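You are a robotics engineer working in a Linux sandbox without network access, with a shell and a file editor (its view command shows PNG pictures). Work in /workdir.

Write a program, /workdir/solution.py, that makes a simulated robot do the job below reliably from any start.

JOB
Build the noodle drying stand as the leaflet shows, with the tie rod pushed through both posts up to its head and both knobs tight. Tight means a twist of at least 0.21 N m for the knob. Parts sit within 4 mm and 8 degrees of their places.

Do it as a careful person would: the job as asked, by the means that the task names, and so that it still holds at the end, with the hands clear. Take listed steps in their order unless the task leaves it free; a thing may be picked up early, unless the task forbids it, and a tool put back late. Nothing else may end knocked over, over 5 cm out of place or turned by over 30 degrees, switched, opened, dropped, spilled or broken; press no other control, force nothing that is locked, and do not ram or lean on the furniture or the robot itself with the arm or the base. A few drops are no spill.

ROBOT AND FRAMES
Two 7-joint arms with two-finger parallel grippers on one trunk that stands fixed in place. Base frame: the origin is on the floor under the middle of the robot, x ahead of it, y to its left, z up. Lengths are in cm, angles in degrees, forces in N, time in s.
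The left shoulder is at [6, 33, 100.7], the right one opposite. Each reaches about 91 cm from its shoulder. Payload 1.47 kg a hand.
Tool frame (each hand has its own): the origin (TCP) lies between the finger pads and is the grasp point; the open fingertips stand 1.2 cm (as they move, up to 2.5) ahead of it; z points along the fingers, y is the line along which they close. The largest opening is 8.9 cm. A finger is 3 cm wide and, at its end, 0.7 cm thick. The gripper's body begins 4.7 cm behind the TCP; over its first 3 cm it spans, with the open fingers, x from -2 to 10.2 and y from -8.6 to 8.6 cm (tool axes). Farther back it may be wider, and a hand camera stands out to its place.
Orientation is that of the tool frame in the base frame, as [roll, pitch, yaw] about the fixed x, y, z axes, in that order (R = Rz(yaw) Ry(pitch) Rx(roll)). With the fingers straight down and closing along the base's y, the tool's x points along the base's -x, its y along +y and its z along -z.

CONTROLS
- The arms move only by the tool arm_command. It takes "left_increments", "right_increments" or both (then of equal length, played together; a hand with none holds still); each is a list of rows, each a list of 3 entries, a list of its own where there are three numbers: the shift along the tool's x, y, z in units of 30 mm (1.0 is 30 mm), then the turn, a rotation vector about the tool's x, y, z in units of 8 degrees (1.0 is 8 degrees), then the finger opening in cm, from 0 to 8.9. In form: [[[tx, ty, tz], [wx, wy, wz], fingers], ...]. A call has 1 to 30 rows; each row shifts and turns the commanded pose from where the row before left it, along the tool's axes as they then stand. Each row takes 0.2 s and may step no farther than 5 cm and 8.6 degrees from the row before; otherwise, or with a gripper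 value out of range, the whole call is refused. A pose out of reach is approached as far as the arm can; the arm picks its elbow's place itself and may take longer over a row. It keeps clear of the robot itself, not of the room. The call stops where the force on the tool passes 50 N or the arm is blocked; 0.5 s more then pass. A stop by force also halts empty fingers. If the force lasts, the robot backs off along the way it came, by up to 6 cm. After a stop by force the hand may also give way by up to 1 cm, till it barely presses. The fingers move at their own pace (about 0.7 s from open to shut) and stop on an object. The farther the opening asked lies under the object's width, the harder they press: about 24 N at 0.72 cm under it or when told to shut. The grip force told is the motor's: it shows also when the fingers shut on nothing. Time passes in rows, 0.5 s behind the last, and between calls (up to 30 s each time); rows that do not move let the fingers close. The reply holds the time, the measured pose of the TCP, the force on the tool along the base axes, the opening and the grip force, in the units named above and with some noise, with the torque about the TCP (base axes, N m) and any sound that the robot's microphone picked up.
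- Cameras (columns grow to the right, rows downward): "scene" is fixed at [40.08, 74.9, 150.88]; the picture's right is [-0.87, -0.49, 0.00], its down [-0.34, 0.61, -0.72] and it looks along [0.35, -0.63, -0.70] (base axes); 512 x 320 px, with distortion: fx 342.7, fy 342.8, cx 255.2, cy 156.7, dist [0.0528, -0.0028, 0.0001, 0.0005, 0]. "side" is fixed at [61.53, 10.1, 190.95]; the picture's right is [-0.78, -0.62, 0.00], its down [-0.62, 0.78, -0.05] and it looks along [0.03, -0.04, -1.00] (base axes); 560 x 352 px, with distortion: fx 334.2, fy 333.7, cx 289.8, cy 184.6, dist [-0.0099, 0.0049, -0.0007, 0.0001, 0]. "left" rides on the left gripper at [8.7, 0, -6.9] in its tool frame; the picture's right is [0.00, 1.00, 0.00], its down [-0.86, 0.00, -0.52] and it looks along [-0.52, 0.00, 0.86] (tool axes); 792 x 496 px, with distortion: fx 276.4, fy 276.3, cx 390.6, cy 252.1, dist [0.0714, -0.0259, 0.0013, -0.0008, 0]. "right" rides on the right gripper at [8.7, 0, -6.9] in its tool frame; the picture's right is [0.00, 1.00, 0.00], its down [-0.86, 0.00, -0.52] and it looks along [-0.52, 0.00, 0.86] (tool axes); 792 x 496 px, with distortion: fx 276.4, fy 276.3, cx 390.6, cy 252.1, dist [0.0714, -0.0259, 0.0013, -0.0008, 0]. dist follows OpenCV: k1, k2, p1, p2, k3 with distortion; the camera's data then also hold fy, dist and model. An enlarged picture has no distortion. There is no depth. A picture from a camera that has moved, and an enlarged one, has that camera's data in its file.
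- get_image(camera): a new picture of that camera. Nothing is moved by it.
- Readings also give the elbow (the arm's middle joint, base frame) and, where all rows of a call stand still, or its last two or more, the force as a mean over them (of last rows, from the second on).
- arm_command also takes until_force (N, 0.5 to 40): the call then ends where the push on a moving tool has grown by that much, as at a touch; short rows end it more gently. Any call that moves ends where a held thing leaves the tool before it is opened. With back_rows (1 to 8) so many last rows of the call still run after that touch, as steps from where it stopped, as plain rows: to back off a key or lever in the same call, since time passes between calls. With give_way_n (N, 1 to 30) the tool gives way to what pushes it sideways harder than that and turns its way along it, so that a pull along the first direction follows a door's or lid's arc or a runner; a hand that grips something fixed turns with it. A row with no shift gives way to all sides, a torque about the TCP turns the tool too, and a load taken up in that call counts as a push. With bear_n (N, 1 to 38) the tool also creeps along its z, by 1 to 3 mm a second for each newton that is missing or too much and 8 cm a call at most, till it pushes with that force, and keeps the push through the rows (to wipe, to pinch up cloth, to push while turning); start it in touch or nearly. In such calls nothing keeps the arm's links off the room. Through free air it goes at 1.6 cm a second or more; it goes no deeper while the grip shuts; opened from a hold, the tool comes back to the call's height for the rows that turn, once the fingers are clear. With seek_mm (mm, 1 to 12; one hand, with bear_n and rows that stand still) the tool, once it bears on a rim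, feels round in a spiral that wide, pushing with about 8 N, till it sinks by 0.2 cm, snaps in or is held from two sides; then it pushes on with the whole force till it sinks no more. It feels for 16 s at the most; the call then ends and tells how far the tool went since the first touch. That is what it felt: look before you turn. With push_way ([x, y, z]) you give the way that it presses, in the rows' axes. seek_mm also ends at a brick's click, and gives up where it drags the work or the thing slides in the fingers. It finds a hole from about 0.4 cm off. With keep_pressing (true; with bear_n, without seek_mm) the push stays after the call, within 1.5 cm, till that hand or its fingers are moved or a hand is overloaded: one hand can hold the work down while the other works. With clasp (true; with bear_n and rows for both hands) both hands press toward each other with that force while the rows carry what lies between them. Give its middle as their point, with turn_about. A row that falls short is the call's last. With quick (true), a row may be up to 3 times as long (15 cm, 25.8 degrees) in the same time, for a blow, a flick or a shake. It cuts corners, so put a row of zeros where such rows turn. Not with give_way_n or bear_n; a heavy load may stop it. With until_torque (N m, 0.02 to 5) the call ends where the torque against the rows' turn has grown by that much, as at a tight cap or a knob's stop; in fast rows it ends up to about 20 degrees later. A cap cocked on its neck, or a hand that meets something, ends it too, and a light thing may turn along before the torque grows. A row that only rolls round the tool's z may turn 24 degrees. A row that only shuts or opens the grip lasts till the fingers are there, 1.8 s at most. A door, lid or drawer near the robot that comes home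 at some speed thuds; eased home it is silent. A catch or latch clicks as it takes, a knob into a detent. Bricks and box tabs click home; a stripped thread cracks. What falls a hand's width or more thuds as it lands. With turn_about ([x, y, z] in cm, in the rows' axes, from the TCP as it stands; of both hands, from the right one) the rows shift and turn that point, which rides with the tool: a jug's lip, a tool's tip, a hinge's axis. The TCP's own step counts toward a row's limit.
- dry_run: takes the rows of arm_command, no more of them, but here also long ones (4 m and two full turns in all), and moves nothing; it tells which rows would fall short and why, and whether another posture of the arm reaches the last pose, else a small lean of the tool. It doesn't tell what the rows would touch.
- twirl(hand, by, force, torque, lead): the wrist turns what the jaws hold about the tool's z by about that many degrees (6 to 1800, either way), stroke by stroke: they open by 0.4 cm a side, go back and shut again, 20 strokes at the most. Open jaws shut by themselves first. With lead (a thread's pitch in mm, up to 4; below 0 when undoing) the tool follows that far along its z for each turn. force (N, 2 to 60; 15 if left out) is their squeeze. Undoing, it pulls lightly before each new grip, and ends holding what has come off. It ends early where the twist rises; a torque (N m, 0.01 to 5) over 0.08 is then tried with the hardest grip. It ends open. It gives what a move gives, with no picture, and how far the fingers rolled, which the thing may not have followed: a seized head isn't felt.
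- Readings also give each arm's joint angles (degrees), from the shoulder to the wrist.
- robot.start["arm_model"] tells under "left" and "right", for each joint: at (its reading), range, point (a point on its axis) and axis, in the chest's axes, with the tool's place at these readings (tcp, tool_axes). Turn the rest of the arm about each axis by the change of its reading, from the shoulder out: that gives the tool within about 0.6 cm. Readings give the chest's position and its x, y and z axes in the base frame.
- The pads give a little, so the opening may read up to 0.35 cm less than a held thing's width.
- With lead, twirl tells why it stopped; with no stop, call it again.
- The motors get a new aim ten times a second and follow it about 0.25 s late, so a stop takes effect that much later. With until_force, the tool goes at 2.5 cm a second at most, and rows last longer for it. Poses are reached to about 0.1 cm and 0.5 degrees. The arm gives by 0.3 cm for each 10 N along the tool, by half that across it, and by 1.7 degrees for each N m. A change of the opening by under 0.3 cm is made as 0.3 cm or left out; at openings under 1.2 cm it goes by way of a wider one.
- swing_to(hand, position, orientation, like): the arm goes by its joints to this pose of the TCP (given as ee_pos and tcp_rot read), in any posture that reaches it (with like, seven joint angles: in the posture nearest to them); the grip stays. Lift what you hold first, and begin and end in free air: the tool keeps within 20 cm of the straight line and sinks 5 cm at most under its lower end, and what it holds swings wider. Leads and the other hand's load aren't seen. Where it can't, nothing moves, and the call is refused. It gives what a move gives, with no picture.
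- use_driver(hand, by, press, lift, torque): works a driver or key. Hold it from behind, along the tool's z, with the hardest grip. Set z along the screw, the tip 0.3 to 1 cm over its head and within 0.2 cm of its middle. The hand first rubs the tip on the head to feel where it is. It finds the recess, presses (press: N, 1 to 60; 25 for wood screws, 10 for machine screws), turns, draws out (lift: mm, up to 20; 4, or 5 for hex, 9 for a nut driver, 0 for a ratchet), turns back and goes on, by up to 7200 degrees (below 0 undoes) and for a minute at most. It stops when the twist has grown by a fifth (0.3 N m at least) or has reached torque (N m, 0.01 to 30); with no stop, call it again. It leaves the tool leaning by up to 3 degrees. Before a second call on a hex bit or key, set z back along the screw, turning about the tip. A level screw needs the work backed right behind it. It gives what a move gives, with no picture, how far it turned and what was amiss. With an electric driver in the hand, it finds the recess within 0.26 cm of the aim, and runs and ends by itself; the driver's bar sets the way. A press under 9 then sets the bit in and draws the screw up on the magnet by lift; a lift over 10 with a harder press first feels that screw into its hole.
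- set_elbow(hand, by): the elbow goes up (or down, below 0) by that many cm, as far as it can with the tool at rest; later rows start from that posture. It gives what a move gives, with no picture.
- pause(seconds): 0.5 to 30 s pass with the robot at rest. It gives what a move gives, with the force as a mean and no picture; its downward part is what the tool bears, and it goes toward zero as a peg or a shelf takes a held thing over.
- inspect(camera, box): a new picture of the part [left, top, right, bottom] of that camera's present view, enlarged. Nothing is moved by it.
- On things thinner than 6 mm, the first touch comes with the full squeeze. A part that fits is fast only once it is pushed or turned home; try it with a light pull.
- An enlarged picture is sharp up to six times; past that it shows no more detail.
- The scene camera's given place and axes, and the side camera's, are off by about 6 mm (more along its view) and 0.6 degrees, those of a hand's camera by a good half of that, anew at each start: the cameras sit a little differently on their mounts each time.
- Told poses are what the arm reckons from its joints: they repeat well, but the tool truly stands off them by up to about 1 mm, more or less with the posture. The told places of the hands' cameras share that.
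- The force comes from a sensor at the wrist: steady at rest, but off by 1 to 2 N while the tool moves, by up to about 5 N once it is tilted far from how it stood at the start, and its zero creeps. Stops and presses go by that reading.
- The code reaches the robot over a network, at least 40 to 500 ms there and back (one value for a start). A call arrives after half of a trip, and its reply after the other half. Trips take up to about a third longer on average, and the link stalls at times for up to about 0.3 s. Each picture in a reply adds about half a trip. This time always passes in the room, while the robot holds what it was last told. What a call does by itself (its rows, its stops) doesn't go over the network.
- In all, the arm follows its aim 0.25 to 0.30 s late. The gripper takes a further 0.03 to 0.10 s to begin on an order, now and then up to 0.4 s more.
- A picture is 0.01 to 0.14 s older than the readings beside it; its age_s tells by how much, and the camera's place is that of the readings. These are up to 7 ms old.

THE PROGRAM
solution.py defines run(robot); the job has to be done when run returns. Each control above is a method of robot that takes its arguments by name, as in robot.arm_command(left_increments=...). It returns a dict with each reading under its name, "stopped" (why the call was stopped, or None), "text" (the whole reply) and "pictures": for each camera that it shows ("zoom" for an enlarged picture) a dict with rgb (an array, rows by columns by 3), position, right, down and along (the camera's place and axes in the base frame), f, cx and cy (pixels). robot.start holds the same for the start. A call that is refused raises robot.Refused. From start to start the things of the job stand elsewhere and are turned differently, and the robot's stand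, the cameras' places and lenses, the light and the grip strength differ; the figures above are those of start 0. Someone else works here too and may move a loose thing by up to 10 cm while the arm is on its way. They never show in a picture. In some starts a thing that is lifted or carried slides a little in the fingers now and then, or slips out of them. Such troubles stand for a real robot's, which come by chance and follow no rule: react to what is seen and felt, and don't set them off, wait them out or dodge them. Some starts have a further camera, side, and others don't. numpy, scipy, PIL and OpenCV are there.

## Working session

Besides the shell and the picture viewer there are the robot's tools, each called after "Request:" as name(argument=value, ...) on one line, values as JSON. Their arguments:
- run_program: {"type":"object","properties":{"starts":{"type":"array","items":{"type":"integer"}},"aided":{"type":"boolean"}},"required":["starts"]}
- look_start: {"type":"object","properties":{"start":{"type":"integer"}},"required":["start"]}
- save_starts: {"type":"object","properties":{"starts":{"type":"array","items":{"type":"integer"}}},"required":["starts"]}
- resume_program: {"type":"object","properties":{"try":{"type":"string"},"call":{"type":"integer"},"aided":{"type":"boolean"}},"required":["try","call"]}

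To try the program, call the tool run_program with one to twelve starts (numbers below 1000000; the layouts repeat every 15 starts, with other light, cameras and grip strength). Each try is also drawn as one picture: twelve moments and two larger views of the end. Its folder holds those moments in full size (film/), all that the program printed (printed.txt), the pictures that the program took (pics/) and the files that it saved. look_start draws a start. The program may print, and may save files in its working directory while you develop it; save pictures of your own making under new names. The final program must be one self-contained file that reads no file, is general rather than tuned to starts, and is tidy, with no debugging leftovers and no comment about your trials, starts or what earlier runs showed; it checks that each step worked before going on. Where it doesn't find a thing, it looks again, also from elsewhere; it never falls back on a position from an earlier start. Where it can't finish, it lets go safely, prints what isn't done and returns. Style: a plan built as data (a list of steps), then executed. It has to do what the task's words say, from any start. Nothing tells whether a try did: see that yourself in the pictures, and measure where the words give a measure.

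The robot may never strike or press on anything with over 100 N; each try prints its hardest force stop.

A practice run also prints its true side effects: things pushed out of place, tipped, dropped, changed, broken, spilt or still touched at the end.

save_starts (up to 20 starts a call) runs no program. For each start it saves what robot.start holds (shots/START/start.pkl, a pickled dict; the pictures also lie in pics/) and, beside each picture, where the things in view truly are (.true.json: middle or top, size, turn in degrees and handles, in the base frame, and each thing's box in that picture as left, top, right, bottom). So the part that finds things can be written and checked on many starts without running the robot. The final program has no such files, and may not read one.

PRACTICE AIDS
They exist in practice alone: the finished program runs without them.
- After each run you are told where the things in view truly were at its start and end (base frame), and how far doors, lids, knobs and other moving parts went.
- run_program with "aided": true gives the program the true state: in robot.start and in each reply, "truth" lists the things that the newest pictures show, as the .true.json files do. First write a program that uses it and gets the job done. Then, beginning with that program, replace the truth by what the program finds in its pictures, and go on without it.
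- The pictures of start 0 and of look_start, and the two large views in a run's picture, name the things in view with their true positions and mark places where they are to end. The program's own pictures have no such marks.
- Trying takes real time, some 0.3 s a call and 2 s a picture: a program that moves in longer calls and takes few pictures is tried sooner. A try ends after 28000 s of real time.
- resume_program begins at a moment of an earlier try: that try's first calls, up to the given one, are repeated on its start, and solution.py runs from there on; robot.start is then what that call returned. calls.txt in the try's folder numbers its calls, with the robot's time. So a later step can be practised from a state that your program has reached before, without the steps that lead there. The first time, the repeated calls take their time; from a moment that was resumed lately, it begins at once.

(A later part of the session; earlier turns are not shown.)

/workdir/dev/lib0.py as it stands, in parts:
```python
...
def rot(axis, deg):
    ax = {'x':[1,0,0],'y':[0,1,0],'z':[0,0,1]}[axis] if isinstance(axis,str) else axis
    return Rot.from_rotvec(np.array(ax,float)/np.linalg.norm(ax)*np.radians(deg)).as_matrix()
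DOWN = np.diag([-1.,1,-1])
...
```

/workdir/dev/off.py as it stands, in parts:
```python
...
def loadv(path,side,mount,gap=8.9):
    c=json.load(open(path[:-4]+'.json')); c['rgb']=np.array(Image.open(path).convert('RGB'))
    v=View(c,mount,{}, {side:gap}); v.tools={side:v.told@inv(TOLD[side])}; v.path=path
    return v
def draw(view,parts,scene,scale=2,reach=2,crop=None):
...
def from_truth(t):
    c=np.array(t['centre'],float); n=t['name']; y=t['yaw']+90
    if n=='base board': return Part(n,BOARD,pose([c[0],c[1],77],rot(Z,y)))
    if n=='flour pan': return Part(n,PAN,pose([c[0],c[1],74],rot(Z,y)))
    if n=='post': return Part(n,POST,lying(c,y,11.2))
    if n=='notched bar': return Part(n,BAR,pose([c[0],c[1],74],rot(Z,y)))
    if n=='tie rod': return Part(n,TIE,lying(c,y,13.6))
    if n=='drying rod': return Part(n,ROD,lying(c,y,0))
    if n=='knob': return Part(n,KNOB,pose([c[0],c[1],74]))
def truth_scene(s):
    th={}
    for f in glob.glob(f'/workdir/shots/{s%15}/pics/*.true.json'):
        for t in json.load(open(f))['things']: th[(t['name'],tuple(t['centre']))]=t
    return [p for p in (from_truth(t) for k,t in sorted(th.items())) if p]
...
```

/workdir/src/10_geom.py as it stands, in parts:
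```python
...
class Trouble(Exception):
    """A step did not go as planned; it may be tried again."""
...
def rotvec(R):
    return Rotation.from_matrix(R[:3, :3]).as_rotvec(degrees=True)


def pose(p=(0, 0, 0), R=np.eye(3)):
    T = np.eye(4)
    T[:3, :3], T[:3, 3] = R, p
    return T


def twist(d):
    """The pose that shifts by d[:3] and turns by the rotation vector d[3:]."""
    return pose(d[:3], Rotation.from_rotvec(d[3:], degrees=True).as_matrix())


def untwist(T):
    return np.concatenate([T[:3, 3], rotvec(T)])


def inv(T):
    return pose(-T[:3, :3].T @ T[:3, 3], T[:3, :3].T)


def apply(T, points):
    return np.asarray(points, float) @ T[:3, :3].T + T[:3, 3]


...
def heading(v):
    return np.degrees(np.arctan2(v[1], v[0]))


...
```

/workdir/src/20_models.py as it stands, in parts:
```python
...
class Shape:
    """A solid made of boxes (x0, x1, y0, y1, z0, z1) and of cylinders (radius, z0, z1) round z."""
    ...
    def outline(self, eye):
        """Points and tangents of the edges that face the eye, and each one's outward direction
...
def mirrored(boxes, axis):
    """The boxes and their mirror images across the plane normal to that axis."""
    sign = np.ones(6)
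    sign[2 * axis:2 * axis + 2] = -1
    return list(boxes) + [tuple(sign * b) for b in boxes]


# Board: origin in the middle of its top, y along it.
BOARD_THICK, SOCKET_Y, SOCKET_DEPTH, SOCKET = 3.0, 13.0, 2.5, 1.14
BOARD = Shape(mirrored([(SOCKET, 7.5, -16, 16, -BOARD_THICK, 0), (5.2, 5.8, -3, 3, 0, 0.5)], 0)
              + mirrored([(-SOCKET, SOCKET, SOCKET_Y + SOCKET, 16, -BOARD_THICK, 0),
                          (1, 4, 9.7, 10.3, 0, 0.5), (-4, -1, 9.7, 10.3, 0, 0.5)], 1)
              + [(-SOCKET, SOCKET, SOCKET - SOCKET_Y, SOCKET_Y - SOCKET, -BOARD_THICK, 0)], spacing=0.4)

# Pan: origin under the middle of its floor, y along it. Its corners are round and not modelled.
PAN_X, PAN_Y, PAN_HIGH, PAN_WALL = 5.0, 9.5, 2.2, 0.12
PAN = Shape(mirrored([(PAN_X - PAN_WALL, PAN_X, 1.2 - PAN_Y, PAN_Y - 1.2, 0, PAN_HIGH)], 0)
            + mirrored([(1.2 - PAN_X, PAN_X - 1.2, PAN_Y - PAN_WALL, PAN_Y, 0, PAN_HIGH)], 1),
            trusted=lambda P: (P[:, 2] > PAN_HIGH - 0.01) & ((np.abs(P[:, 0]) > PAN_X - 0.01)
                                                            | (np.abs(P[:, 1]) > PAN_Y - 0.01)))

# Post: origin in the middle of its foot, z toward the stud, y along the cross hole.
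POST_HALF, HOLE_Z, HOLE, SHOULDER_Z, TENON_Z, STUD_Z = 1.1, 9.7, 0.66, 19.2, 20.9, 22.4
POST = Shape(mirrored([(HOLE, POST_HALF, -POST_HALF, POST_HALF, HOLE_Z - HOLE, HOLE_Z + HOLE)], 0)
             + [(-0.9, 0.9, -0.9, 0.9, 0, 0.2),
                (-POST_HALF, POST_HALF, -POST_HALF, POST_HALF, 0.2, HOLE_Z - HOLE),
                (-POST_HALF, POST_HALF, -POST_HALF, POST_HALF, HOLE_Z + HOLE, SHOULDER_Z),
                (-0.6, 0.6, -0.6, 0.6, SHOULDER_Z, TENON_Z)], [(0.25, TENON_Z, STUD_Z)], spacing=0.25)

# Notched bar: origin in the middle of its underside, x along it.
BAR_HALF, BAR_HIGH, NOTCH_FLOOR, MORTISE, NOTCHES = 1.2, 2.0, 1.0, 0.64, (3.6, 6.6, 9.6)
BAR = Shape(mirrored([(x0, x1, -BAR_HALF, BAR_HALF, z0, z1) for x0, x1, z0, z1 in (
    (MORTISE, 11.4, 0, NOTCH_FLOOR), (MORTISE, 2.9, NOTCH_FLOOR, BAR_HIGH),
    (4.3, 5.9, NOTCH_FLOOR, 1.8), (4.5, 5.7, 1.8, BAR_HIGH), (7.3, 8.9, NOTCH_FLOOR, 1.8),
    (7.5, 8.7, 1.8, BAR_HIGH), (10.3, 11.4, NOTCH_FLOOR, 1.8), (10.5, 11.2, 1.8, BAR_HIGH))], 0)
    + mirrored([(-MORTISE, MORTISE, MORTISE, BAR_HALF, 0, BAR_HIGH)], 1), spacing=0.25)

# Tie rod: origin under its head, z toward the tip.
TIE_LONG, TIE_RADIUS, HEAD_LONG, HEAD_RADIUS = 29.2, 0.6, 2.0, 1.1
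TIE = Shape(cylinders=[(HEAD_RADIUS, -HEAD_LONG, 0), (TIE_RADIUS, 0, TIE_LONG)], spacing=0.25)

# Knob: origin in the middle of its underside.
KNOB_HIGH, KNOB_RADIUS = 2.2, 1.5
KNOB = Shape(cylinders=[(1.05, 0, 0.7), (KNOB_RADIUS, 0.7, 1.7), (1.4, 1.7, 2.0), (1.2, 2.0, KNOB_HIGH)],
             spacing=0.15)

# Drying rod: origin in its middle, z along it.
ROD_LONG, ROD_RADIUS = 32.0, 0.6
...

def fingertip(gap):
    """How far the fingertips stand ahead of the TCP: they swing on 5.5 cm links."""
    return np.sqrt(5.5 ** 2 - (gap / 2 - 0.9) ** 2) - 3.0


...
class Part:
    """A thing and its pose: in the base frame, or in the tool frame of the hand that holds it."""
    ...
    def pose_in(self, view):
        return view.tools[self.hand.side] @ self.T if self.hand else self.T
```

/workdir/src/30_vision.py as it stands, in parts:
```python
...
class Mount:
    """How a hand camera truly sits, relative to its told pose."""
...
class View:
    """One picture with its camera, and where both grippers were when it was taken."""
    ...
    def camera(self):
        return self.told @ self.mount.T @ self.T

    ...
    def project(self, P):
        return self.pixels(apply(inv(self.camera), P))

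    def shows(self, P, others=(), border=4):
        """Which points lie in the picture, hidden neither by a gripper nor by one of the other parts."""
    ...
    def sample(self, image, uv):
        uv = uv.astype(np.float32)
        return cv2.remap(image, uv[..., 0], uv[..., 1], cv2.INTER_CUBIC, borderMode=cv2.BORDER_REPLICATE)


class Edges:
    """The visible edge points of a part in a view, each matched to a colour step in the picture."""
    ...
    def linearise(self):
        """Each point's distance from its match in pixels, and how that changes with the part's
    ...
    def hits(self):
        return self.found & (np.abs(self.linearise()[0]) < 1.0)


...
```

```bash
cd /workdir; head -52 runs/006_start0/printed.txt | cut -c1-170; cat > dev/dims.py <<'EOF'
exec(open('/workdir/dev/off.py').read())
from scipy.spatial import cKDTree
def board_shape(d):
    S,Y=d['S'],d['SY']; t=d['thick']; ch=d['ch']
    return Shape(mirrored([(S,d['bx'],-d['by'],d['by'],-t,0),(d['c1'],d['c2'],-d['cl'],d['cl'],0,ch)],0)
      +mirrored([(-S,S,Y+d['S2'],d['by'],-t,0),(d['e1'],d['e2'],d['c3'],d['c4'],0,ch),(-d['e2'],-d['e1'],d['c3'],d['c4'],0,ch)],1)+[(-S,S,d['S2']-Y,Y-d['S2'],-t,0)],spacing=0.4013)
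def post_shape(d):
    h,H,z=d['h'],d['H'],d['hz']; f=d['foot']
    return Shape(mirrored([(H,h,-h,h,z-d['H2'],z+d['H2'])],0)+[(-f,f,-f,f,0,d['fz']),(-h,h,-h,h,d['fz'],z-d['H2']),(-h,h,-h,h,z+d['H2'],d['sh']),(-d['t'],d['t'],-d['t'],d['t'],d['sh'],d['tz'])],[(d['sr'],d['tz'],d['sz'])],spacing=0.2013)
def bar_shape(d):
    F,Hh,M,w,c=d['F'],d['H'],d['M'],d['w'],d['c']; n=[d['n1'],d['n2'],d['n3']]; g=d['g']; L=d['L']; cz=d['cz']
    return Shape(mirrored([(x0,x1,-w,w,z0,z1) for x0,x1,z0,z1 in ((M,L,0,F),(M,n[0]-g,F,Hh),(n[0]+g,n[1]-g,F,cz),(n[0]+g+c,n[1]-g-c,cz,Hh),(n[1]+g,n[2]-g,F,cz),(n[1]+g+c,n[2]-g-c,cz,Hh),(n[2]+g,L,F,cz),(n[2]+g+c,L-d['ce'],cz,Hh))],0)+mirrored([(-M,M,d['M2'],w,0,Hh)],1),spacing=0.2013)
def tie_shape(d): return Shape(cylinders=[(d['hr'],-d['hl'],0),(d['r'],0,d['L'])],spacing=0.2013)
def rod_shape(d): return Shape(cylinders=[(d['r'],-d['L'],d['L'])],spacing=0.2513)
def knob_shape(d): return Shape(cylinders=[(d['r0'],0,d['z0']),(d['r1'],d['z0'],d['z1']),(d['r2'],d['z1'],d['z2']),(d['r3'],d['z2'],d['z3'])],spacing=0.1013)
def pan_shape(d):
    x,y,h=d['x'],d['y'],d['h']
    return Shape(mirrored([(x-.12,x,1.2-y,y-1.2,0,h)],0)+mirrored([(1.2-x,x-1.2,y-.12,y,0,h)],1),trusted=lambda P:(P[:,2]>h-.01)&((np.abs(P[:,0])>x-.01)|(np.abs(P[:,1])>y-.01)),spacing=.3013)
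def fitdims(parts,builder,d,views,scene,unk,iters=4,sig=0.15):
    keys=list(d); d0=dict(d)
    for it in range(iters):
        sh=builder(d)
        for p in parts: p.shape=sh
        pert=[builder({**d,k:d[k]+1e-4}) for k in keys]
        slot={t:slice(6*i,6*i+6) for i,t in enumerate(unk)}; n0=6*len(unk); N=n0+len(keys)
        if it==0: first={t:t.T.copy() for t in unk}
        stiff=np.r_[np.concatenate([np.maximum(s,1e-4) for s in unk.values()])**-2.,np.full(len(keys),sig**-2.)]
        H=np.diag(stiff); b=-stiff*np.r_[np.concatenate([untwist(inv(first[t])@t.T) for t in unk]),[d[k]-d0[k] for k in keys]]
        reach=[5,4,3,2.5,2,2,2,2,2,2,2,2][min(it,11)]; hits=[]
        for v in views:
            for p in parts:
                e=Edges(v,p,scene,reach)
                if len(e.P)<5: continue
                r,bp,bc=e.linearise(); J=np.zeros((len(r),N)); hits.append(e.hits())
                for t,bl in ((p,bp),(v,bc),(v.mount,bc)):
                    if t in slot: J[:,slot[t]]=bl
                eye=apply(inv(p.pose_in(v)),v.camera[:3,3])
                for i,s in enumerate(pert):
                    Q=s.outline(eye)[0]; dist,idx=cKDTree(Q).query(e.P); dP=(Q[idx]-e.P)/1e-4; dP[dist>1e-3]=0
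                    J[:,n0+i]=(bp[:,:3]*dP).sum(1)
                w=e.weight*np.maximum(1-(r/reach)**2,0)**2
                H+=J.T@(J*w[:,None]); b-=J.T@(r*w)
        st=np.linalg.solve(H,b)
        for t in unk: t.T=t.T@twist(st[slot[t]])
        for i,k in enumerate(keys): d[k]+=st[n0+i]
    print('hit share %.3f'%np.concatenate(hits).mean(),{k:round(float(v),3) for k,v in d.items()})
    sh=builder(d)
    for p in parts: p.shape=sh
EOF
cat > /tmp/m.py <<'EOF'
exec(open('/workdir/dev/dims.py').read())
scene=truth_scene(0); M={'left':Mount(),'right':Mount()}
views=[]
for f in sorted(glob.glob('runs/006_start0/pics/*.png'))+sorted(glob.glob('runs/005_start0/pics/*.png'))+sorted(glob.glob('runs/003_start0/pics/*.png')):
    s=f[:-4].split('_')[-1]
    if s in M and '000_' not in f and not ('005_start' in f and f[-13:-10] in('028','030','032')): views.append(loadv(f,s,M[s]))
print(len(views))
board=scene[0]
unk={M['left']:[.4]*6,M['right']:[.4]*6,board:[1,1,.3,0,0,3]}
for v in views: unk[v]=[.03,.03,.03,.05,.05,.05]
print(fit([(v,board) for v in views],unk,scene,(12,8,6,4,2.5,2)))
for v in views: v.T=np.eye(4)
fitdims([board],board_shape,dict(S=1.14,S2=1.14,SY=13,thick=3,ch=.5,bx=7.5,by=16,c1=5.2,c2=5.8,cl=3,e1=1,e2=4,c3=9.7,c4=10.3),views,scene,unk,8)
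print(untwist(M['left'].T),untwist(M['right'].T),untwist(board.T))
for v in views: print(v.path[5:8],v.path[-13:],untwist(v.T))
for m in M.values(): m.margin=0.15
def sel(n): return [p for p in scene if p.name==n]
def go(n,b,d,spread):
    ps=sel(n); T0=[p.T.copy() for p in ps]
    fitdims(ps,b,d,views,scene,{p:spread for p in ps},8)
    for p,T in zip(ps,T0): print('   ',n,untwist(inv(T)@p.T))
go('post',post_shape,dict(h=1.1,H=.66,H2=.66,hz=9.7,foot=.9,fz=.2,sh=19.2,t=.6,tz=20.9,sr=.25,sz=22.4),[.2,1,1,3,0,0])
go('notched bar',bar_shape,dict(F=1,H=2,M=.64,M2=.64,w=1.2,c=.2,n1=3.6,n2=6.6,n3=9.6,g=.7,L=11.4,cz=1.8,ce=.1),[1,1,.2,0,0,3])
go('tie rod',tie_shape,dict(hr=1.1,hl=2,r=.6,L=29.2),[.2,1,1,3,1,0])
go('drying rod',rod_shape,dict(r=.6,L=16),[.2,1,1,3,1,0])
go('knob',knob_shape,dict(r0=1.05,z0=.7,r1=1.5,z1=1.7,r2=1.4,z2=2,r3=1.2,z3=2.2),[1,1,0,0,0,0])
go('flour pan',pan_shape,dict(x=5,y=9.5,h=2.2),[1,1,0,0,0,3])
import pickle
pickle.dump(([(p.name,p.T) for p in scene],{k:m.T for k,m in M.items()},{v.path:v.T for v in views}),open('/tmp/cal0.pkl','wb'))
v=[v for v in views if v.path.endswith('005_start0/pics/010_right.png')][0]
Image.fromarray(draw(v,scene,scene)).save('pics/a.png')
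EOF
time python3 /tmp/m.py
```

```text
left move [ 45.  50. 108.] -> [ 44.99  50.02 107.94] ang err 0.25 f [ 0.4 -1.1  0.2] gap 8.9 q [  71.   -47.   -62.9  106.4  -40.9   97.3 -168.6] None []
right move [64. -5. 92.] -> [63.94 -4.97 91.98] ang err 0.25 f [-0.6 -0.4 -0.1] gap 8.9 q [  29.5   37.5   -5.5   72.     3.6   70.8 -156.2] None []
   after pause [63.94 -4.97 92.03] [ 0.  -0.   0.1]
right move [64. -8. 90.] -> [64.01 -7.91 90.01] ang err 0.14 f [-0.2  0.1  0.4] gap 8.9 q [  35.3   36.3  -16.7   78.7   10.8   66.6 -102.6] None []
   after pause [64.02 -7.93 90.01] [ 0.  -0.1 -0. ]
right move [62. -8. 92.] -> [61.98 -8.02 92.07] ang err 0.14 f [ 0.1  0.1 -0.2] gap 8.9 q [ 45.2  33.1 -28.5  83.   16.2  68.1 -45.4] None []
   after pause [61.99 -8.03 92.04] [-0.1  0.2  0.1]
right move [64. -5. 92.] -> [64.04 -5.03 92.  ] ang err 0.28 f [ 0.  -0.1 -0.1] gap 8.9 q [ 58.   36.  -40.8  86.6  21.8  56.8  14.1] None []
   after pause [64.05 -5.03 92.02] [-0.02 -0.1   0.1 ]
right move [76.  0. 88.] -> [76.05 -0.05 87.96] ang err 0.22 f [-0.3 -0.3  0. ] gap 8.9 q [ 57.4  55.5 -41.5  79.   22.7  21.1  22.1] None []
   after pause [76.05 -0.04 88.01] [ 0.06 -0.3  -0.08]
right move [ 72. -25.  88.] -> [ 71.88 -25.    88.  ] ang err 0.42 f [-0.1 -0.3  0.3] gap 8.9 q [ 32.9  40.6 -35.   83.8  26.4  53.8  -7.6] None []
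   after pause [ 71.92 -24.97  87.98] [-0.3  0.3 -0. ]
right move [ 72. -38.  88.] -> [ 71.93 -37.98  88.08] ang err 0.32 f [0.1 0.1 0.2] gap 8.9 q [ 20.9  39.6 -34.1  84.9  27.1  53.3 -19.7] None []
   after pause [ 71.92 -38.03  88.04] [0.5 0.1 0. ]
right move [ 66. -28.  88.] -> [ 66.03 -28.04  88.03] ang err 0.45 f [-0.4 -0.7  0. ] gap 8.9 q [ 39.8  38.9 -46.4  89.5  30.3  64.7  47.1] None []
   after pause [ 66.04 -28.    88.03] [-0.1 -0.  -0.1]
right move [ 68. -12.  88.] -> [ 67.99 -12.03  88.04] ang err 0.20 f [ 0.5 -0.6  0.4] gap 8.9 q [ 46.6  50.5 -46.3  70.3  35.7  73.3  91.5] None []
   after pause [ 67.97 -12.    88.04] [ 0.   0.2 -0. ]
right move [ 66. -28.  88.] -> [ 66.03 -28.02  88.05] ang err 0.41 f [0.  0.4 0. ] gap 8.9 q [ 33.5  35.2 -37.1  90.1  23.4  62.2  -9.7] None []
   after pause [ 66.02 -28.03  88.  ] [-0.2 -0.2  0. ]
right move [ 66. -28.  86.] -> [ 66.06 -27.98  86.02] ang err 0.22 f [ 0.2 -0.1  0.2] gap 8.9 q [ 20.7  33.1 -19.9  91.3  12.7  57.9 -93.2] None []
   after pause [ 66.05 -28.02  85.99] [-0.1 -0.  -0. ]
right move [ 58. -28.  82.] -> [ 58.01 -27.95  82.08] ang err 0.32 f [-0.6  0.1 -0.4] gap 8.9 q [ 28.4  15.2 -21.1 134.2  10.2  11.9 -90.8] None []
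   after pause [ 57.99 -27.93  82.06] [-0.2   0.28  0.1 ]
right move [ 58. -28.  84.] -> [ 58.01 -28.03  84.01] ang err 0.42 f [0.1 0.3 0. ] gap 8.9 q [  12.6   11.3  -10.9  140.6  -26.5   -2.1 -151.1] None []
   after pause [ 58.03 -28.06  83.95] [0.05 0.2  0.09]
right move [58. -5. 84.] -> [57.99 -5.1  84.03] ang err 0.22 f [ 0.3 -0.3 -0.4] gap 8.9 q [  55.6   23.2  -27.3  122.5  -26.6   12.1 -122.6] None []
   after pause [57.93 -5.04 84.03] [0.05 0.2  0.09]
right move [ 45. -40. 105.] -> [ 45.01 -40.06 104.93] ang err 0.60 f [0.2 0.1 0.3] gap 8.9 q [  43.   -23.6  -44.3  119.1  -16.2   78.9 -175.3] None []
left move [64.  8. 92.] -> [64.16  8.12 91.91] ang err 0.65 f [ 1.1 -0.1  0.2] gap 8.9 q [ 165.2  -52.7 -115.2   73.6  -47.    81.5 -132.9] None []
   after pause [64.09  8.08 91.9 ] [ 0.4 -0.   0.3]
left move [64.  8. 92.] -> [64.    7.95 91.93] ang err 0.28 f [ 0.3 -0.2 -0.3] gap 8.9 q [ 168.2  -46.9 -124.4   75.5  -38.4   76.5  -76.4] None []
   after pause [64.02  8.   91.96] [-0.3  0.   0. ]
left move [64.  8. 92.] -> [63.96  7.94 92.05] ang err 0.37 f [ 0.8 -0.1 -0.5] gap 8.9 q [ 169.7  -46.2 -126.7   74.8  -36.4   76.7  -17.7] None []
   after pause [63.99  7.97 92.09] [ 0.1  0.2 -0.2]
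left move [64.  8. 92.] -> [64.01  7.97 92.04] ang err 0.33 f [ 0.2 -0.4  0.8] gap 8.9 q [ 165.1  -37.9 -127.7   89.4  -39.1   61.2   46.9] None []
   after pause [64.01  7.97 92.03] [0.3 0.1 0. ]
left move [76.  5. 88.] -> [76.    5.07 87.99] ang err 0.42 f [ 0.8 -0.6 -1.2] gap 8.9 q [ 170.   -54.9 -128.6   81.3  -87.4   45.3   73.9] None []
   after pause [76.06  5.05 87.98] [-0.36  0.1   0.08]
left move [68. 15. 88.] -> [68.01 15.01 87.94] ang err 0.44 f [ 0.6 -0.4 -0.2] gap 8.9 q [ 161.5  -53.7 -122.6   73.7  -44.7   75.2  127.9] None []
   after pause [68.02 15.01 87.93] [ 0.3  0.1 -0.3]
left move [68. 30. 88.] -> [67.95 30.07 88.05] ang err 0.22 f [ 0.9 -0.3 -0.3] gap 8.9 q [ 138.4  -58.5 -108.1   81.1  -55.3   79.5   31.2] None []
   after pause [67.96 30.05 88.05] [0.2 0.1 0.3]
left move [68. 30. 88.] -> [67.98 29.93 88.01] ang err 0.30 f [ 0.3 -0.4  0.3] gap 8.9 q [137.  -65.6 -99.6  80.  -64.   85.6 -56.3] None []
   after pause [67.98 29.95 88.01] [ 0.2 -0.   0. ]
[67.97 29.95 88.01] [179.8   0.  -90. ]
[67.97 29.95 88.01] [179.8   0.  -90. ]
[67.97 29.95 88.01] [179.8   0.  -90. ]
[67.97 29.95 88.01] [179.8   0.  -90. ]
[67.97 29.95 88.01] [179.8   0.  -90. ]
[67.97 29.95 88.01] [179.8   0.  -90. ]
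36
(np.float64(0.8123919015159222), 7985)
hit share 0.896 {'S': 1.154, 'S2': 1.179, 'SY': 12.943, 'thick': 2.682, 'ch': 0.579, 'bx': 7.469, 'by': 15.965, 'c1': 5.173, 'c2': 5.722, 'cl': 2.974, 'e1': 1.022, 'e2': 3.968, 'c3': 9.679, 'c4': 10.213}
[-0.3    0.158  0.506  0.28   0.188 -0.227] [-0.006 -0.202  0.113  0.095  0.212  0.108] [70.845  2.484 76.816  0.     0.     3.289]
006 005_right.png [-0.008  0.003 -0.001 -0.006 -0.013  0.002]
006 008_right.png [-0.015  0.013 -0.007 -0.038  0.004 -0.026]
006 012_right.png [ 0.027 -0.021  0.019 -0.004 -0.003  0.032]
006 015_right.png [ 0.026 -0.013  0.015  0.004  0.006  0.008]
006 019_right.png [ 0.025  0.026  0.011 -0.003  0.019 -0.019]
006 022_right.png [ 0.012 -0.005  0.023  0.006  0.054  0.01 ]
006 026_right.png [ 0.001  0.013 -0.001 -0.01  -0.003 -0.022]
006 029_right.png [ 0.017  0.004 -0.005 -0.007  0.021 -0.014]
006 033_right.png [ 0.011 -0.049 -0.017  0.     0.022 -0.01 ]
006 037_right.png [ 0.01  -0.004  0.007 -0.006  0.038  0.02 ]
006 040_right.png [0. 0. 0. 0. 0. 0.]
006 044_right.png [0. 0. 0. 0. 0. 0.]
006 048_right.png [ 0.003  0.003  0.025  0.03  -0.021  0.004]
006 051_right.png [-0.014  0.009  0.012  0.024 -0.024 -0.023]
006 /056_left.png [ 0.04   0.035  0.006  0.009  0.021 -0.018]
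006 /060_left.png [ 0.017  0.048  0.015 -0.031  0.022 -0.046]
006 /063_left.png [-0.011  0.018  0.022 -0.017 -0.008  0.002]
006 /067_left.png [-0.032 -0.004  0.003  0.011  0.01   0.023]
006 /070_left.png [-0.068  0.002  0.04   0.011 -0.08   0.014]
006 /074_left.png [ 0.013 -0.047 -0.032 -0.039  0.022  0.009]
006 /078_left.png [-0.021  0.027  0.013 -0.034 -0.043  0.038]
006 /081_left.png [ 0.003 -0.071 -0.055  0.089 -0.003  0.011]
005 004_right.png [-0.02  -0.008 -0.012 -0.005 -0.006 -0.013]
005 007_right.png [-0.033 -0.047  0.005  0.028 -0.015 -0.01 ]
005 010_right.png [ 0.007 -0.017 -0.003  0.016 -0.026 -0.012]
005 016_right.png [ 0.029  0.054 -0.052 -0.063  0.097  0.064]
005 019_right.png [ 0.007  0.023  0.023  0.016 -0.04   0.016]
005 024_right.png [-0.011  0.017  0.003  0.022 -0.009  0.021]
005 036_right.png [-0.001  0.019  0.023  0.009 -0.007 -0.027]
003 003_right.png [-0.035 -0.008  0.003  0.003 -0.059 -0.012]
003 007_right.png [-0.014  0.001 -0.017 -0.005 -0.023 -0.026]
003 011_right.png [-0.017 -0.015 -0.011  0.007 -0.026 -0.017]
003 016_right.png [ 0.028  0.012 -0.021  0.011  0.058  0.031]
003 018_right.png [-0.018 -0.02  -0.003  0.    -0.021  0.003]
003 021_right.png [-0.017  0.01  -0.018 -0.027 -0.022  0.018]
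003 /023_left.png [ 0.059 -0.008 -0.011  0.003  0.06  -0.033]
hit share 0.891 {'h': 1.092, 'H': 0.675, 'H2': 0.678, 'hz': 9.462, 'foot': 0.904, 'fz': 0.181, 'sh': 18.94, 't': 0.59, 'tz': 20.617, 'sr': 0.166, 'sz': 22.327}
    post [ 0.042 -0.031 -0.043 -0.278  0.    -0.   ]
    post [ 0.043  0.003  0.006  0.005  0.    -0.   ]
hit share 0.825 {'F': 0.958, 'H': 1.96, 'M': 0.637, 'M2': 0.636, 'w': 1.195, 'c': 0.132, 'n1': 3.605, 'n2': 6.59, 'n3': 9.584, 'g': 0.701, 'L': 11.354, 'cz': 1.718, 'ce': 0.033}
    notched bar [-0.074 -0.013 -0.02  -0.     0.     0.064]
    notched bar [-0.1    0.027 -0.026 -0.     0.     0.178]
hit share 0.750 {'hr': 1.08, 'hl': 1.956, 'r': 0.593, 'L': 28.93}
    tie rod [0.045 0.133 0.002 0.351 0.093 0.   ]
hit share 0.822 {'r': 0.596, 'L': 15.91}
    drying rod [ 0.05  -0.039  0.035  0.371  0.107 -0.   ]
    drying rod [ 0.05  -0.005 -0.017  0.345  0.15  -0.   ]
    drying rod [ 0.033 -0.03   0.009  0.366  0.181 -0.   ]
    drying rod [ 0.02  -0.097 -0.039  0.366  0.238 -0.   ]
    drying rod [-0.    -0.039 -0.024  0.321  0.258  0.   ]
    drying rod [-0.047 -0.091 -0.098  0.194  0.351  0.   ]
hit share 0.884 {'r0': 1.026, 'z0': 0.783, 'r1': 1.475, 'z1': 1.958, 'r2': 1.457, 'z2': 1.964, 'r3': 1.271, 'z3': 2.175}
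    knob [ 0.001  0.036 -0.    -0.     0.    -0.   ]
    knob [-0.067  0.005  0.    -0.     0.    -0.   ]
hit share 0.926 {'x': 5.043, 'y': 9.511, 'h': 2.109}
    flour pan [-0.071  0.031 -0.    -0.    -0.    -0.109]
real	0m29.295s
user	0m33.557s
sys	0m0.308s
```

```bash
cd /workdir; cat > /tmp/m.py <<'EOF'
exec(open('/workdir/dev/off.py').read())
tg=[([64,-5,92],0,0),([64,-8,90],-60,0),([62,-8,92],-120,0),([64,-5,92],-180,10),([76,0,88],-180,40),([72,-25,88],-180,10),([72,-38,88],-180,10),([66,-28,88],-240,0),([68,-12,88],-270,0),([66,-28,88],-180,0),([66,-28,86],-90,0),([58,-28,82],-90,20),([58,-28,84],0,30),([58,-5,84],0,30)]
fs=[f for f in sorted(glob.glob('runs/006_start0/pics/*right.png')) if '000_' not in f]
import re
ls=[l for l in open('runs/006_start0/printed.txt') if 'after' in l]
for f,(p,yaw,pi),l in zip(fs,tg,ls):
    v=loadv(f,'right',Mount()); T=v.tools['right']; Rt=rot(Y,-pi)@rot(Z,yaw)@DOWN
    print(T[:3,3]-p, rotvec(T[:3,:3].T@Rt), l.strip())
EOF
python3 /tmp/m.py
```

```text
[-0.056  0.022  0.047] [-0.028 -0.032  0.156] after pause [63.94 -4.97 92.03] [ 0.  -0.   0.1]
[0.001 0.061 0.017] [-0.035 -0.098  0.089] after pause [64.02 -7.93 90.01] [ 0.  -0.1 -0. ]
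[-0.022 -0.043  0.063] [-0.091  0.205  0.147] after pause [61.99 -8.03 92.04] [-0.1  0.2  0.1]
[ 0.024 -0.023  0.025] [-0.045 -0.091  0.11 ] after pause [64.05 -5.03 92.02] [-0.02 -0.1   0.1 ]
[ 0.03  -0.03  -0.037] [ 0.069 -0.262 -0.067] after pause [76.05 -0.04 88.01] [ 0.06 -0.3  -0.08]
[-0.096  0.029  0.006] [-0.281  0.313  0.019] after pause [ 71.92 -24.97  87.98] [-0.3  0.3 -0. ]
[-0.077 -0.057  0.032] [0.447 0.114 0.003] after pause [ 71.92 -38.03  88.04] [0.5 0.1 0. ]
[0.05  0.032 0.009] [-0.115  0.05  -0.078] after pause [ 66.04 -28.    88.03] [-0.1 -0.  -0.1]
[-0.009  0.013  0.033] [-0.005  0.208  0.051] after pause [ 67.97 -12.    88.04] [ 0.   0.2 -0. ]
[ 0.008 -0.03  -0.   ] [-0.166 -0.213  0.053] after pause [ 66.02 -28.03  88.  ] [-0.2 -0.2  0. ]
[ 0.05  -0.027 -0.02 ] [-0.151 -0.013  0.041] after pause [ 66.05 -28.02  85.99] [-0.1 -0.  -0. ]
[-0.027  0.063  0.035] [-0.219  0.318  0.133] after pause [ 57.99 -27.93  82.06] [-0.2   0.28  0.1 ]
[ 0.028 -0.06  -0.046] [0.107 0.151 0.164] after pause [ 58.03 -28.06  83.95] [0.05 0.2  0.09]
[-0.043 -0.011  0.041] [0.105 0.138 0.158] after pause [57.93 -5.04 84.03] [0.05 0.2  0.09]
```

```bash
cd /workdir; python3 - <<'EOF'
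import re
s=open('src/20_models.py').read()
a=s.index('# Board: origin'); b=s.index('def fingertip')
new='''# Board: origin in the middle of its top, y along it.
BOARD_THICK, SOCKET_Y, SOCKET_DEPTH, SOCKET, CLEAT_HIGH = 2.84, 12.98, 2.5, 1.165, 0.58
BOARD = Shape(mirrored([(SOCKET, 7.48, -15.98, 15.98, -2.7, 0), (5.18, 5.73, -2.98, 2.98, 0, CLEAT_HIGH)], 0)
              + mirrored([(-SOCKET, SOCKET, SOCKET_Y + SOCKET, 15.98, -2.7, 0),
                          (1.02, 3.98, 9.69, 10.23, 0, CLEAT_HIGH), (-3.98, -1.02, 9.69, 10.23, 0, CLEAT_HIGH)], 1)
              + [(-SOCKET, SOCKET, SOCKET - SOCKET_Y, SOCKET_Y - SOCKET, -2.7, 0)], spacing=0.4)

# Pan: origin under the middle of its floor, y along it. Only the straight parts of its rim are matched.
PAN_X, PAN_Y, PAN_HIGH, PAN_WALL = 5.03, 9.52, 2.15, 0.12
PAN = Shape(mirrored([(PAN_X - PAN_WALL, PAN_X, 1.2 - PAN_Y, PAN_Y - 1.2, 0, PAN_HIGH)], 0)
            + mirrored([(1.2 - PAN_X, PAN_X - 1.2, PAN_Y - PAN_WALL, PAN_Y, 0, PAN_HIGH)], 1),
            trusted=lambda P: (P[:, 2] > PAN_HIGH - 0.01) & ((np.abs(P[:, 0]) > PAN_X - 0.01)
                                                            | (np.abs(P[:, 1]) > PAN_Y - 0.01)))

# Post: origin in the middle of its foot, z toward the stud, y along the cross hole.
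POST_HALF, HOLE_Z, HOLE, SHOULDER_Z, TENON_Z, STUD_Z = 1.095, 9.48, 0.675, 18.97, 20.66, 22.37
POST = Shape(mirrored([(HOLE, POST_HALF, -POST_HALF, POST_HALF, HOLE_Z - HOLE, HOLE_Z + HOLE)], 0)
             + [(-0.9, 0.9, -0.9, 0.9, 0, 0.19),
                (-POST_HALF, POST_HALF, -POST_HALF, POST_HALF, 0.19, HOLE_Z - HOLE),
                (-POST_HALF, POST_HALF, -POST_HALF, POST_HALF, HOLE_Z + HOLE, SHOULDER_Z),
                (-0.595, 0.595, -0.595, 0.595, SHOULDER_Z, TENON_Z)], [(0.28, TENON_Z, STUD_Z)], spacing=0.25)

# Notched bar: origin in the middle of its underside, x along it.
BAR_LONG, BAR_HALF, BAR_HIGH, NOTCH_FLOOR, MORTISE, NOTCHES = 22.76, 1.195, 1.98, 0.98, 0.64, (3.6, 6.6, 9.6)
BAR = Shape(mirrored([(x0, x1, -BAR_HALF, BAR_HALF, z0, z1) for x0, x1, z0, z1 in (
    (MORTISE, BAR_LONG / 2, 0, NOTCH_FLOOR), (MORTISE, 2.9, NOTCH_FLOOR, BAR_HIGH),
    (4.3, 5.9, NOTCH_FLOOR, 1.75), (4.44, 5.76, 1.75, BAR_HIGH),
    (7.3, 8.9, NOTCH_FLOOR, 1.75), (7.44, 8.76, 1.75, BAR_HIGH),
    (10.3, BAR_LONG / 2, NOTCH_FLOOR, 1.75), (10.44, BAR_LONG / 2, 1.75, BAR_HIGH))], 0)
    + mirrored([(-MORTISE, MORTISE, MORTISE, BAR_HALF, 0, BAR_HIGH)], 1), spacing=0.25)

# Tie rod: origin under its head, z toward the tip.
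TIE_LONG, TIE_RADIUS, HEAD_LONG, HEAD_RADIUS = 29.15, 0.595, 1.97, 1.085
TIE = Shape(cylinders=[(HEAD_RADIUS, -HEAD_LONG, 0), (TIE_RADIUS, 0, TIE_LONG - 0.25),
                       (0.42, TIE_LONG - 0.25, TIE_LONG)], spacing=0.25)

# Knob: origin in the middle of its underside.
KNOB_HIGH, KNOB_RADIUS, NECK_HIGH = 2.2, 1.48, 0.8
KNOB = Shape(cylinders=[(1.03, 0, NECK_HIGH), (KNOB_RADIUS, NECK_HIGH, 1.97), (1.27, 1.97, KNOB_HIGH)], spacing=0.15)

# Drying rod: origin in its middle, z along it.
ROD_LONG, ROD_RADIUS = 31.9, 0.597
ROD = Shape(cylinders=[(ROD_RADIUS, -ROD_LONG / 2, ROD_LONG / 2)], spacing=0.25)


'''
open('src/20_models.py','w').write(s[:a]+new+s[b:])
EOF
sed -i 's/c\[1\],77\]/c[1],76.84]/' dev/off.py
cat > /tmp/m.py <<'EOF'
exec(open('/workdir/dev/off.py').read())
np.set_printoptions(precision=2)
S={}
for s in range(15):
  for side in ('right','left'):
    scene=truth_scene(s); m=Mount(); v=loadv(f'shots/{s}/pics/000_{side}.png',side,m)
    b=scene[0]
    if side=='left' and v.told[1,3]>50: continue
    q=fit([(v,p) for p in scene],{m:[.4]*6},scene,(6,4,3,2))
    def col(P):
        P=np.array(P,float); ok=v.shows(P)
        if ok.sum()<1: return None
        return np.log(np.median(v.sample(v.rgb,v.project(P[ok])[None])[0],0)+4)
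    g=np.array([[x,y,74] for x in range(53,90,2) for y in range(-55,55,2)],float)
    tb=col(g)
    def f(c): return np.array([c[0]-c[2],c[0]-c[1],c.mean()])
    S.setdefault('table abs',[]).append(f(tb))
    for p in scene:
        z=np.linspace(0,1,20)[:,None]
        if p.shape is BOARD: P=np.array([3,-8,0])+z*[0,16,0]
        elif p.shape is POST: P=np.array([-1.1,0,2])+z*[0,0,15]
        elif p.shape is BAR: P=np.array([-10,0,2])+z*[20,0,0]
        elif p.shape is TIE: P=np.array([0,0,2])+z*[0,0,25]
        elif p.shape is ROD: P=np.array([0,0,-14])+z*[0,0,28]
        elif p.shape is KNOB: P=np.array([-.5,0,2.2])+z*[1,0,0]
        elif p.shape is PAN: P=np.array([2,-6,0.1])+z*[0,12,0]
        c=col(apply(p.T,P))
        if c is not None: S.setdefault(p.name,[]).append(f(c)-f(tb))
for k,a in S.items(): a=np.array(a); print(k,len(a),np.percentile(a,2,axis=0),np.median(a,0),np.percentile(a,98,axis=0))
EOF
python3 /tmp/m.py
```

```text
table abs 20 [-0.29 -0.2   4.32] [-0.21 -0.16  4.52] [-0.08 -0.12  4.72]
base board 18 [0.78 0.4  0.17] [0.9  0.42 0.27] [0.97 0.45 0.33]
drying rod 119 [-0.26 -0.03 -0.51] [0.64 0.31 0.24] [0.76 0.34 0.53]
flour pan 19 [0.12 0.14 0.27] [0.23 0.16 0.33] [0.27 0.17 0.37]
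knob 40 [ 1.24  1.15 -0.37] [ 1.42  1.24 -0.27] [ 1.49  1.27 -0.19]
post 37 [0.8  0.4  0.02] [0.94 0.46 0.15] [1.   0.48 0.27]
tie rod 17 [0.04 0.1  0.19] [0.17 0.14 0.25] [0.24 0.16 0.33]
notched bar 25 [ 0.39  0.33 -0.76] [ 0.62  0.42 -0.48] [ 0.78  0.49 -0.26]
```

```bash
cd /workdir; sed -i '/^DOWN = /d' src/10_geom.py; echo 'DOWN=np.diag([-1.,1,-1])' >> dev/off.py
cat > src/35_search.py <<'EOF'

# ---------------------------------------------------------------- finding parts

AREA, CELL = np.array([[48.0, -66.0], [100.0, 66.0]]), 0.25
ON_ITS_SIDE = rot(Y, 90)


class Kind:
    """How a kind of part looks from above, and the poses in which it can lie (its length along x)."""

    def __init__(self, name, shape, colour, length, width, height, rests):
        self.name, self.shape, self.colour, self.rests = name, shape, colour, rests
        self.length, self.width, self.height = length, width, height


def both_ways(rests):
    return [pose(R=rot(Z, turn)) @ T for T in rests for turn in (0, 180)]


KINDS = {kind.name: kind for kind in (
    Kind("board", BOARD, "wood", 32, 15, BOARD_THICK, [pose(BOARD_THICK * Z, rot(Z, 90))]),
    Kind("pan", PAN, "metal", 19, 10, 1.5, [pose(R=rot(Z, 90))]),
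    Kind("post", POST, "wood", 19.6, 2.3, 2.0,
         both_ways([pose([-9.8, 0, POST_HALF], ON_ITS_SIDE @ rot(Z, roll)) for roll in (0, 90)])),
    Kind("tie rod", TIE, "metal", 29, 1.2, 1.8, both_ways([pose([-TIE_LONG / 2, 0, 1.8], ON_ITS_SIDE)])),
    Kind("bar", BAR, "dark", BAR_LONG, 2.5, 1.5, [pose()]),
    Kind("knob", KNOB, "red", 2.7, 2.7, 1.6, [pose()]),
    Kind("rod", ROD, "wood", ROD_LONG, 1.2, 1.8, [pose(1.8 * Z, ON_ITS_SIDE)]))}


def spread(T, shift, lift, yaw, tilt):
    """The spreads, in a part's own frame, for so much doubt across the table, in height, and in angle."""
    up = T[2, :3] ** 2
    return np.r_[np.sqrt(up * lift ** 2 + (1 - up) * shift ** 2), np.sqrt(up * yaw ** 2 + (1 - up) * tilt ** 2)]


def colour_map(views, colour, height, standing):
    """How far each cell of the table, at that height, has the colour; and which cells are seen."""
    cells = np.stack(np.meshgrid(*(np.arange(a, b, CELL) for a, b in AREA.T), [height], indexing="ij"), -1)[:, :, 0]
    total, weight = np.zeros(cells.shape[:2]), np.zeros(cells.shape[:2])
    for view in views:
        coarse = cells[::3, ::3]
        seen = view.shows(coarse.reshape(-1, 3), standing).reshape(coarse.shape[:2])
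        seen = np.kron(seen, np.ones((3, 3), bool))[:len(cells), :cells.shape[1]]
        if seen.sum() < 100:
            continue
        c = np.log(view.sample(view.rgb, view.project(cells)).clip(0) + 4)
        c = np.stack([c[..., 0] - c[..., 2], c[..., 0] - c[..., 1], c.mean(2)], -1)
        table = c[seen][c[seen][:, 0] < np.percentile(c[seen][:, 0], 40)]
        warm, red, bright = np.moveaxis(c - np.median(table, axis=0), -1, 0)
        margins = {"wood": (warm - 0.6, bright + 0.2, 1.0 - red), "dark": (warm - 0.45, -0.05 - bright, 1.0 - red),
                   "red": (red - 0.95,), "metal": (warm - 0.2, 0.65 - warm, bright + 0.2)}[colour]
        sight = view.camera[:3, 3] - cells
        steep = seen * (sight[..., 2] / np.linalg.norm(sight, axis=2)) ** 12
        total += steep * (0.5 + 5 * np.min(margins, axis=0)).clip(0, 1)
        weight += steep
    return (total / np.maximum(weight, 1e-12)).astype(np.float32), weight > 0


def patches(kind, views, table, standing, most):
    """Poses on the table of the best patches that have the kind's colour and outline."""
    shade, seen = colour_map(views, kind.colour, table + kind.height, standing)
    n = int((np.hypot(kind.length, kind.width) / 2 + 2) / CELL)
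    u, v = np.mgrid[-n:n + 1, -n:n + 1] * CELL
    yaws, scores = np.arange(-90, 90, 2 if kind.length > 5 else 90), []
    for c, s in zip(np.cos(np.radians(yaws)), np.sin(np.radians(yaws))):
        end, side = np.abs(u * c + v * s) - kind.length / 2, np.abs(v * c - u * s) - kind.width / 2
        inside, flanks, ends = (end < 0) & (side < 0), (end < 0) & (side > 0.3) & (side < 1.3), \
            (side < 0) & (end > 0.3) & (end < 1.8)
        kernel = inside / inside.sum() - 0.8 * flanks / flanks.sum() - 0.2 * ends / ends.sum()
        scores.append(cv2.filter2D(np.where(seen, shade, 0.25).astype(np.float32), -1, kernel.astype(np.float32),
                                   borderType=cv2.BORDER_CONSTANT))
    best, yaw = np.max(scores, axis=0), yaws[np.argmax(scores, axis=0)]
    x, y = np.indices(best.shape) * CELL + AREA[0][:, None, None]
    found = []
    while len(found) < most and best.max() > 0.4:
        at = np.unravel_index(best.argmax(), best.shape)
        T = pose([x[at], y[at], table], rot(Z, yaw[at]))
        u, v = ((x - x[at]) * T[0, k] + (y - y[at]) * T[1, k] for k in (0, 1))
        best[(np.abs(u) < kind.length * 0.8) & (np.abs(v) < kind.width / 2 + 1)] = 0
        found.append(T)
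    return found


def best_fit(part, guesses, doubt, views, scene, reaches=(6, 4, 2.5, 2)):
    """Fits the part from each guessed pose and keeps the best. Returns the share and number of matches."""
    results = []
    for guess in guesses:
        part.T = guess
        share, count = fit([(view, part) for view in views], {part: doubt(guess)}, scene, reaches)
        results.append((share * count / (count + 20), share, count, part.T))
    _, share, count, part.T = max(results, key=lambda result: result[0])
    return share, count


def find(kind, views, table, scene, most):
    """Parts of that kind that lie on the table, the surest first, each with its share of matching edges."""
    found = []
    for patch in patches(kind, views, table, scene, most + 2):
        part = Part(kind.name, kind.shape, patch)
        lift = 0.5 if kind.shape.cylinders and kind.length > 25 else 0.1
        share, count = best_fit(part, [patch @ rest for rest in kind.rests],
                                lambda T: spread(T, 1, lift, 3, lift * 3), views, scene)
        if share > 0.5 and count > 40:
            found.append((share, part))
    return sorted(found, key=lambda item: -item[0])

EOF
cat > src/40_motion.py <<'EOF'

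# ---------------------------------------------------------------- the arms

def facing(yaw, lean=0.0):
    """Tool orientation: fingers down, camera toward yaw, then the fingers leant that way too."""
    return rot(Z, yaw) @ rot(Y, -lean) @ np.diag([1.0, -1.0, -1.0])


class Hand:
    """One arm with its gripper and camera."""

    def __init__(self, rig, side):
        self.rig, self.side, self.sign = rig, side, 1 if side == "left" else -1
        self.mount, self.opening, self.load = Mount(), 8.9, None
        model = rig.robot.start["arm_model"][side]
        joints, tool_z = np.array(model["point"]), np.array(model["tool_axes"][2])
        self.shoulder = joints[0] + rig.robot.start["chest position"]
        self.arm_length = np.linalg.norm(joints[3] - joints[0]) + np.linalg.norm(joints[4] - joints[3])
        wrist = model["tcp"] - joints[4]
        self.hand_length, self.wrist_offset = wrist @ tool_z, np.linalg.norm(np.cross(wrist, tool_z))

    def read(self, reply):
        R = Rotation.from_euler("xyz", reply[self.side + "_tcp_rot"], degrees=True).as_matrix()
        self.T = pose(reply[self.side + "_ee_pos"], R)
        self.force, self.torque, self.joints = (np.array(reply[self.side + key], float)
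                                                for key in ("_ft_force", "_wrist_torque", "_joint angles"))
        self.gap = reply[self.side + "_finger_gap"]

    def spare(self, T):
        """How much of the arm's length is left over with the tool at that pose."""
        d = T[:3, 3] - self.hand_length * T[:3, 2] - self.shoulder
        return self.arm_length - np.hypot(d @ T[:3, 2], np.linalg.norm(np.cross(d, T[:3, 2])) - self.wrist_offset)

    def rows(self, goals, step, turn):
        rows, here = [], self.T
        for goal in goals:
            shift, spin = goal[:3, 3] - here[:3, 3], rotvec(inv(here) @ goal)
            n = int(max(np.linalg.norm(shift) / step, np.linalg.norm(spin) / turn)) + 1
            for i in range(n):
                R = here[:3, :3] @ Rotation.from_rotvec(spin * i / n, degrees=True).as_matrix()
                rows.append([(R.T @ shift / n / 3).tolist(), (spin / n / 8).tolist(), self.opening])
            here = goal
        return rows

    def play(self, rows, **options):
        return self.rig.call("arm_command", **{self.side + "_increments": rows}, **options)

    def go(self, *goals, step=4.0, turn=8.0, **options):
        """Moves straight through the poses; a stop on the way is trouble unless a touch was asked for."""
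        rows = self.rows(goals, step, turn)
        for first in range(0, len(rows), 30):
            reply = self.play(rows[first:first + 30], **options)
            if reply["stopped"]:
                if not options:
                    raise Trouble(f"the {self.side} hand was stopped: {reply['stopped']}")
                return reply
        if not options and np.linalg.norm(self.T[:3, 3] - goals[-1][:3, 3]) > 1.0:
            raise Trouble(f"the {self.side} hand could not get to {goals[-1][:3, 3].round(1)}")
        return reply

    def settle(self, goal, within=0.04, degrees=0.2):
        """Corrects what is left of the servo's error."""
        for _ in range(4):
            error = untwist(inv(self.T) @ goal)
            if np.linalg.norm(error[:3]) < within and np.linalg.norm(error[3:]) < degrees:
                return
            self.go(goal, step=1.0, turn=2.0)

    def grip(self, opening):
        self.opening = float(opening)
        self.play([[[0, 0, 0], [0, 0, 0], self.opening]])

    def swing(self, goal):
        """Goes by the joints to a pose in free air, with the elbow up and every joint far from its ends."""
        toward = heading(goal[:3, 3] - self.shoulder)
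        like = [-self.sign * toward, 10, 0, 100, 0, 60, 0]
        self.rig.call("swing_to", hand=self.side, position=goal[:3, 3].tolist(), like=like,
                      orientation=Rotation.from_matrix(goal[:3, :3]).as_euler("xyz", degrees=True).tolist())


class Rig:
    """The robot's two hands, kept up to date with every reply."""

    def __init__(self, robot):
        self.robot = robot
        self.left, self.right = self.hands = [Hand(self, side) for side in ("left", "right")]
        for hand in self.hands:
            hand.read(robot.start)

    def call(self, name, **arguments):
        try:
            reply = getattr(self.robot, name)(**arguments)
        except self.robot.Refused as refusal:
            raise Trouble(f"{name} was refused: {refusal}")
        if "left_ee_pos" in reply:
            for hand in self.hands:
                hand.read(reply)
        return reply

    def view(self, hand, picture):
        return View(picture, hand.mount, {h.side: h.T for h in self.hands}, {h.side: h.gap for h in self.hands})

    def look(self, hand):
        return self.view(hand, self.call("get_image", camera=hand.side)["pictures"][hand.side])

EOF
cat > dev/hooks.py <<'EOF'

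# ================================================================ development hooks
import pickle, os, time, traceback
from PIL import Image
np.set_printoptions(precision=2, suppress=True, linewidth=200)
NCALL=[0]; NOW=[0]; TRUTH=[None]; VERBOSE=[1]
_call=Rig.call
def _c(self,name,**a):
    r=_call(self,name,**a); NCALL[0]+=1
    if 't' in r: NOW[0]=r['t']
    if r.get('truth'): TRUTH[0]=r['truth']
    if name not in ('get_image','inspect','dry_run'):
        side=a.get('hand') or ('left' if 'left_increments' in a else 'right' if 'right_increments' in a else None)
        extra=[l for l in r['text'].split('\n') if not l.startswith(('t:','left_','right_','chest')) and 'joints allow' not in l]
        for h in self.hands:
            if side in (None,h.side) and (VERBOSE[0] or extra):
                print(f'  #{NCALL[0]} {NOW[0]:.0f}s {name[:5]} {h.side[0]}',h.T[:3,3],'f',h.force,'tq',h.torque,'gap',h.gap,'q',h.joints.round().astype(int),{k:v for k,v in a.items() if 'incre' not in k and k not in('hand','position','orientation','like')} or '',r['stopped'] or '',extra or '')
    return r
Rig.call=_c
def draw(view,parts,scene,scale=2,reach=2):
    im=cv2.resize(view.rgb.astype(np.uint8),None,fx=scale,fy=scale,interpolation=cv2.INTER_CUBIC)
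    for p in parts:
        e=Edges(view,p,scene,reach)
        if not len(e.P): continue
        uv=view.project(apply(p.pose_in(view),e.P)); h=e.hits()
        for (u,v),ok in zip(uv,h):
            cv2.circle(im,(int(((u+.5)*scale-.5)*16),int(((v+.5)*scale-.5)*16)),14,(0,255,0) if ok else (255,0,255),-1,cv2.LINE_AA,4)
    return im
def snap(name,view,parts,scene):
    Image.fromarray(draw(view,parts,scene)).save(f'dbg_{NCALL[0]:03d}_{name}.jpg',quality=88)
EOF
cat > dev/e5.py <<'EOF'
def run(robot):
    print(os.getcwd(), os.path.exists('/workdir/dev/hooks.py'))
    rig=Rig(robot); L,R=rig.left,rig.right; out=[]
    def shot(h,T):
        h.go(T); r=rig.call('get_image',camera=h.side)
        out.append((h.side,r['pictures'][h.side],{k.side:k.T for k in rig.hands},{k.side:k.gap for k in rig.hands}))
    for h in rig.hands: h.swing(pose([40,h.sign*40,110],facing(0,14)))
    for h in (R,L):
        s=h.sign
        shot(h,pose([64,s*33,106],facing(0,20)))
        shot(h,pose([62,s*8,104],facing(0,20)))
        shot(h,pose([64,s*3,91],facing(-s*80,0)))
        shot(h,pose([76,s*3,88],facing(0,42)))
        shot(h,pose([67,s*12,89],facing(s*85,0)))
        h.go(pose([55,s*30,105],facing(0,14)),pose([40,s*40,110],facing(0,14)))
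    pickle.dump(out,open('views.pkl','wb'))
EOF
cat > build.sh <<'EOF'
#!/bin/bash
# usage: build.sh [extra dev files]  -> solution.py
cd /workdir; cat src/*.py "$@" > solution.py; python3 -m py_compile solution.py
EOF
chmod +x build.sh; ./build.sh dev/hooks.py dev/e5.py
```

```text
(no output)
```

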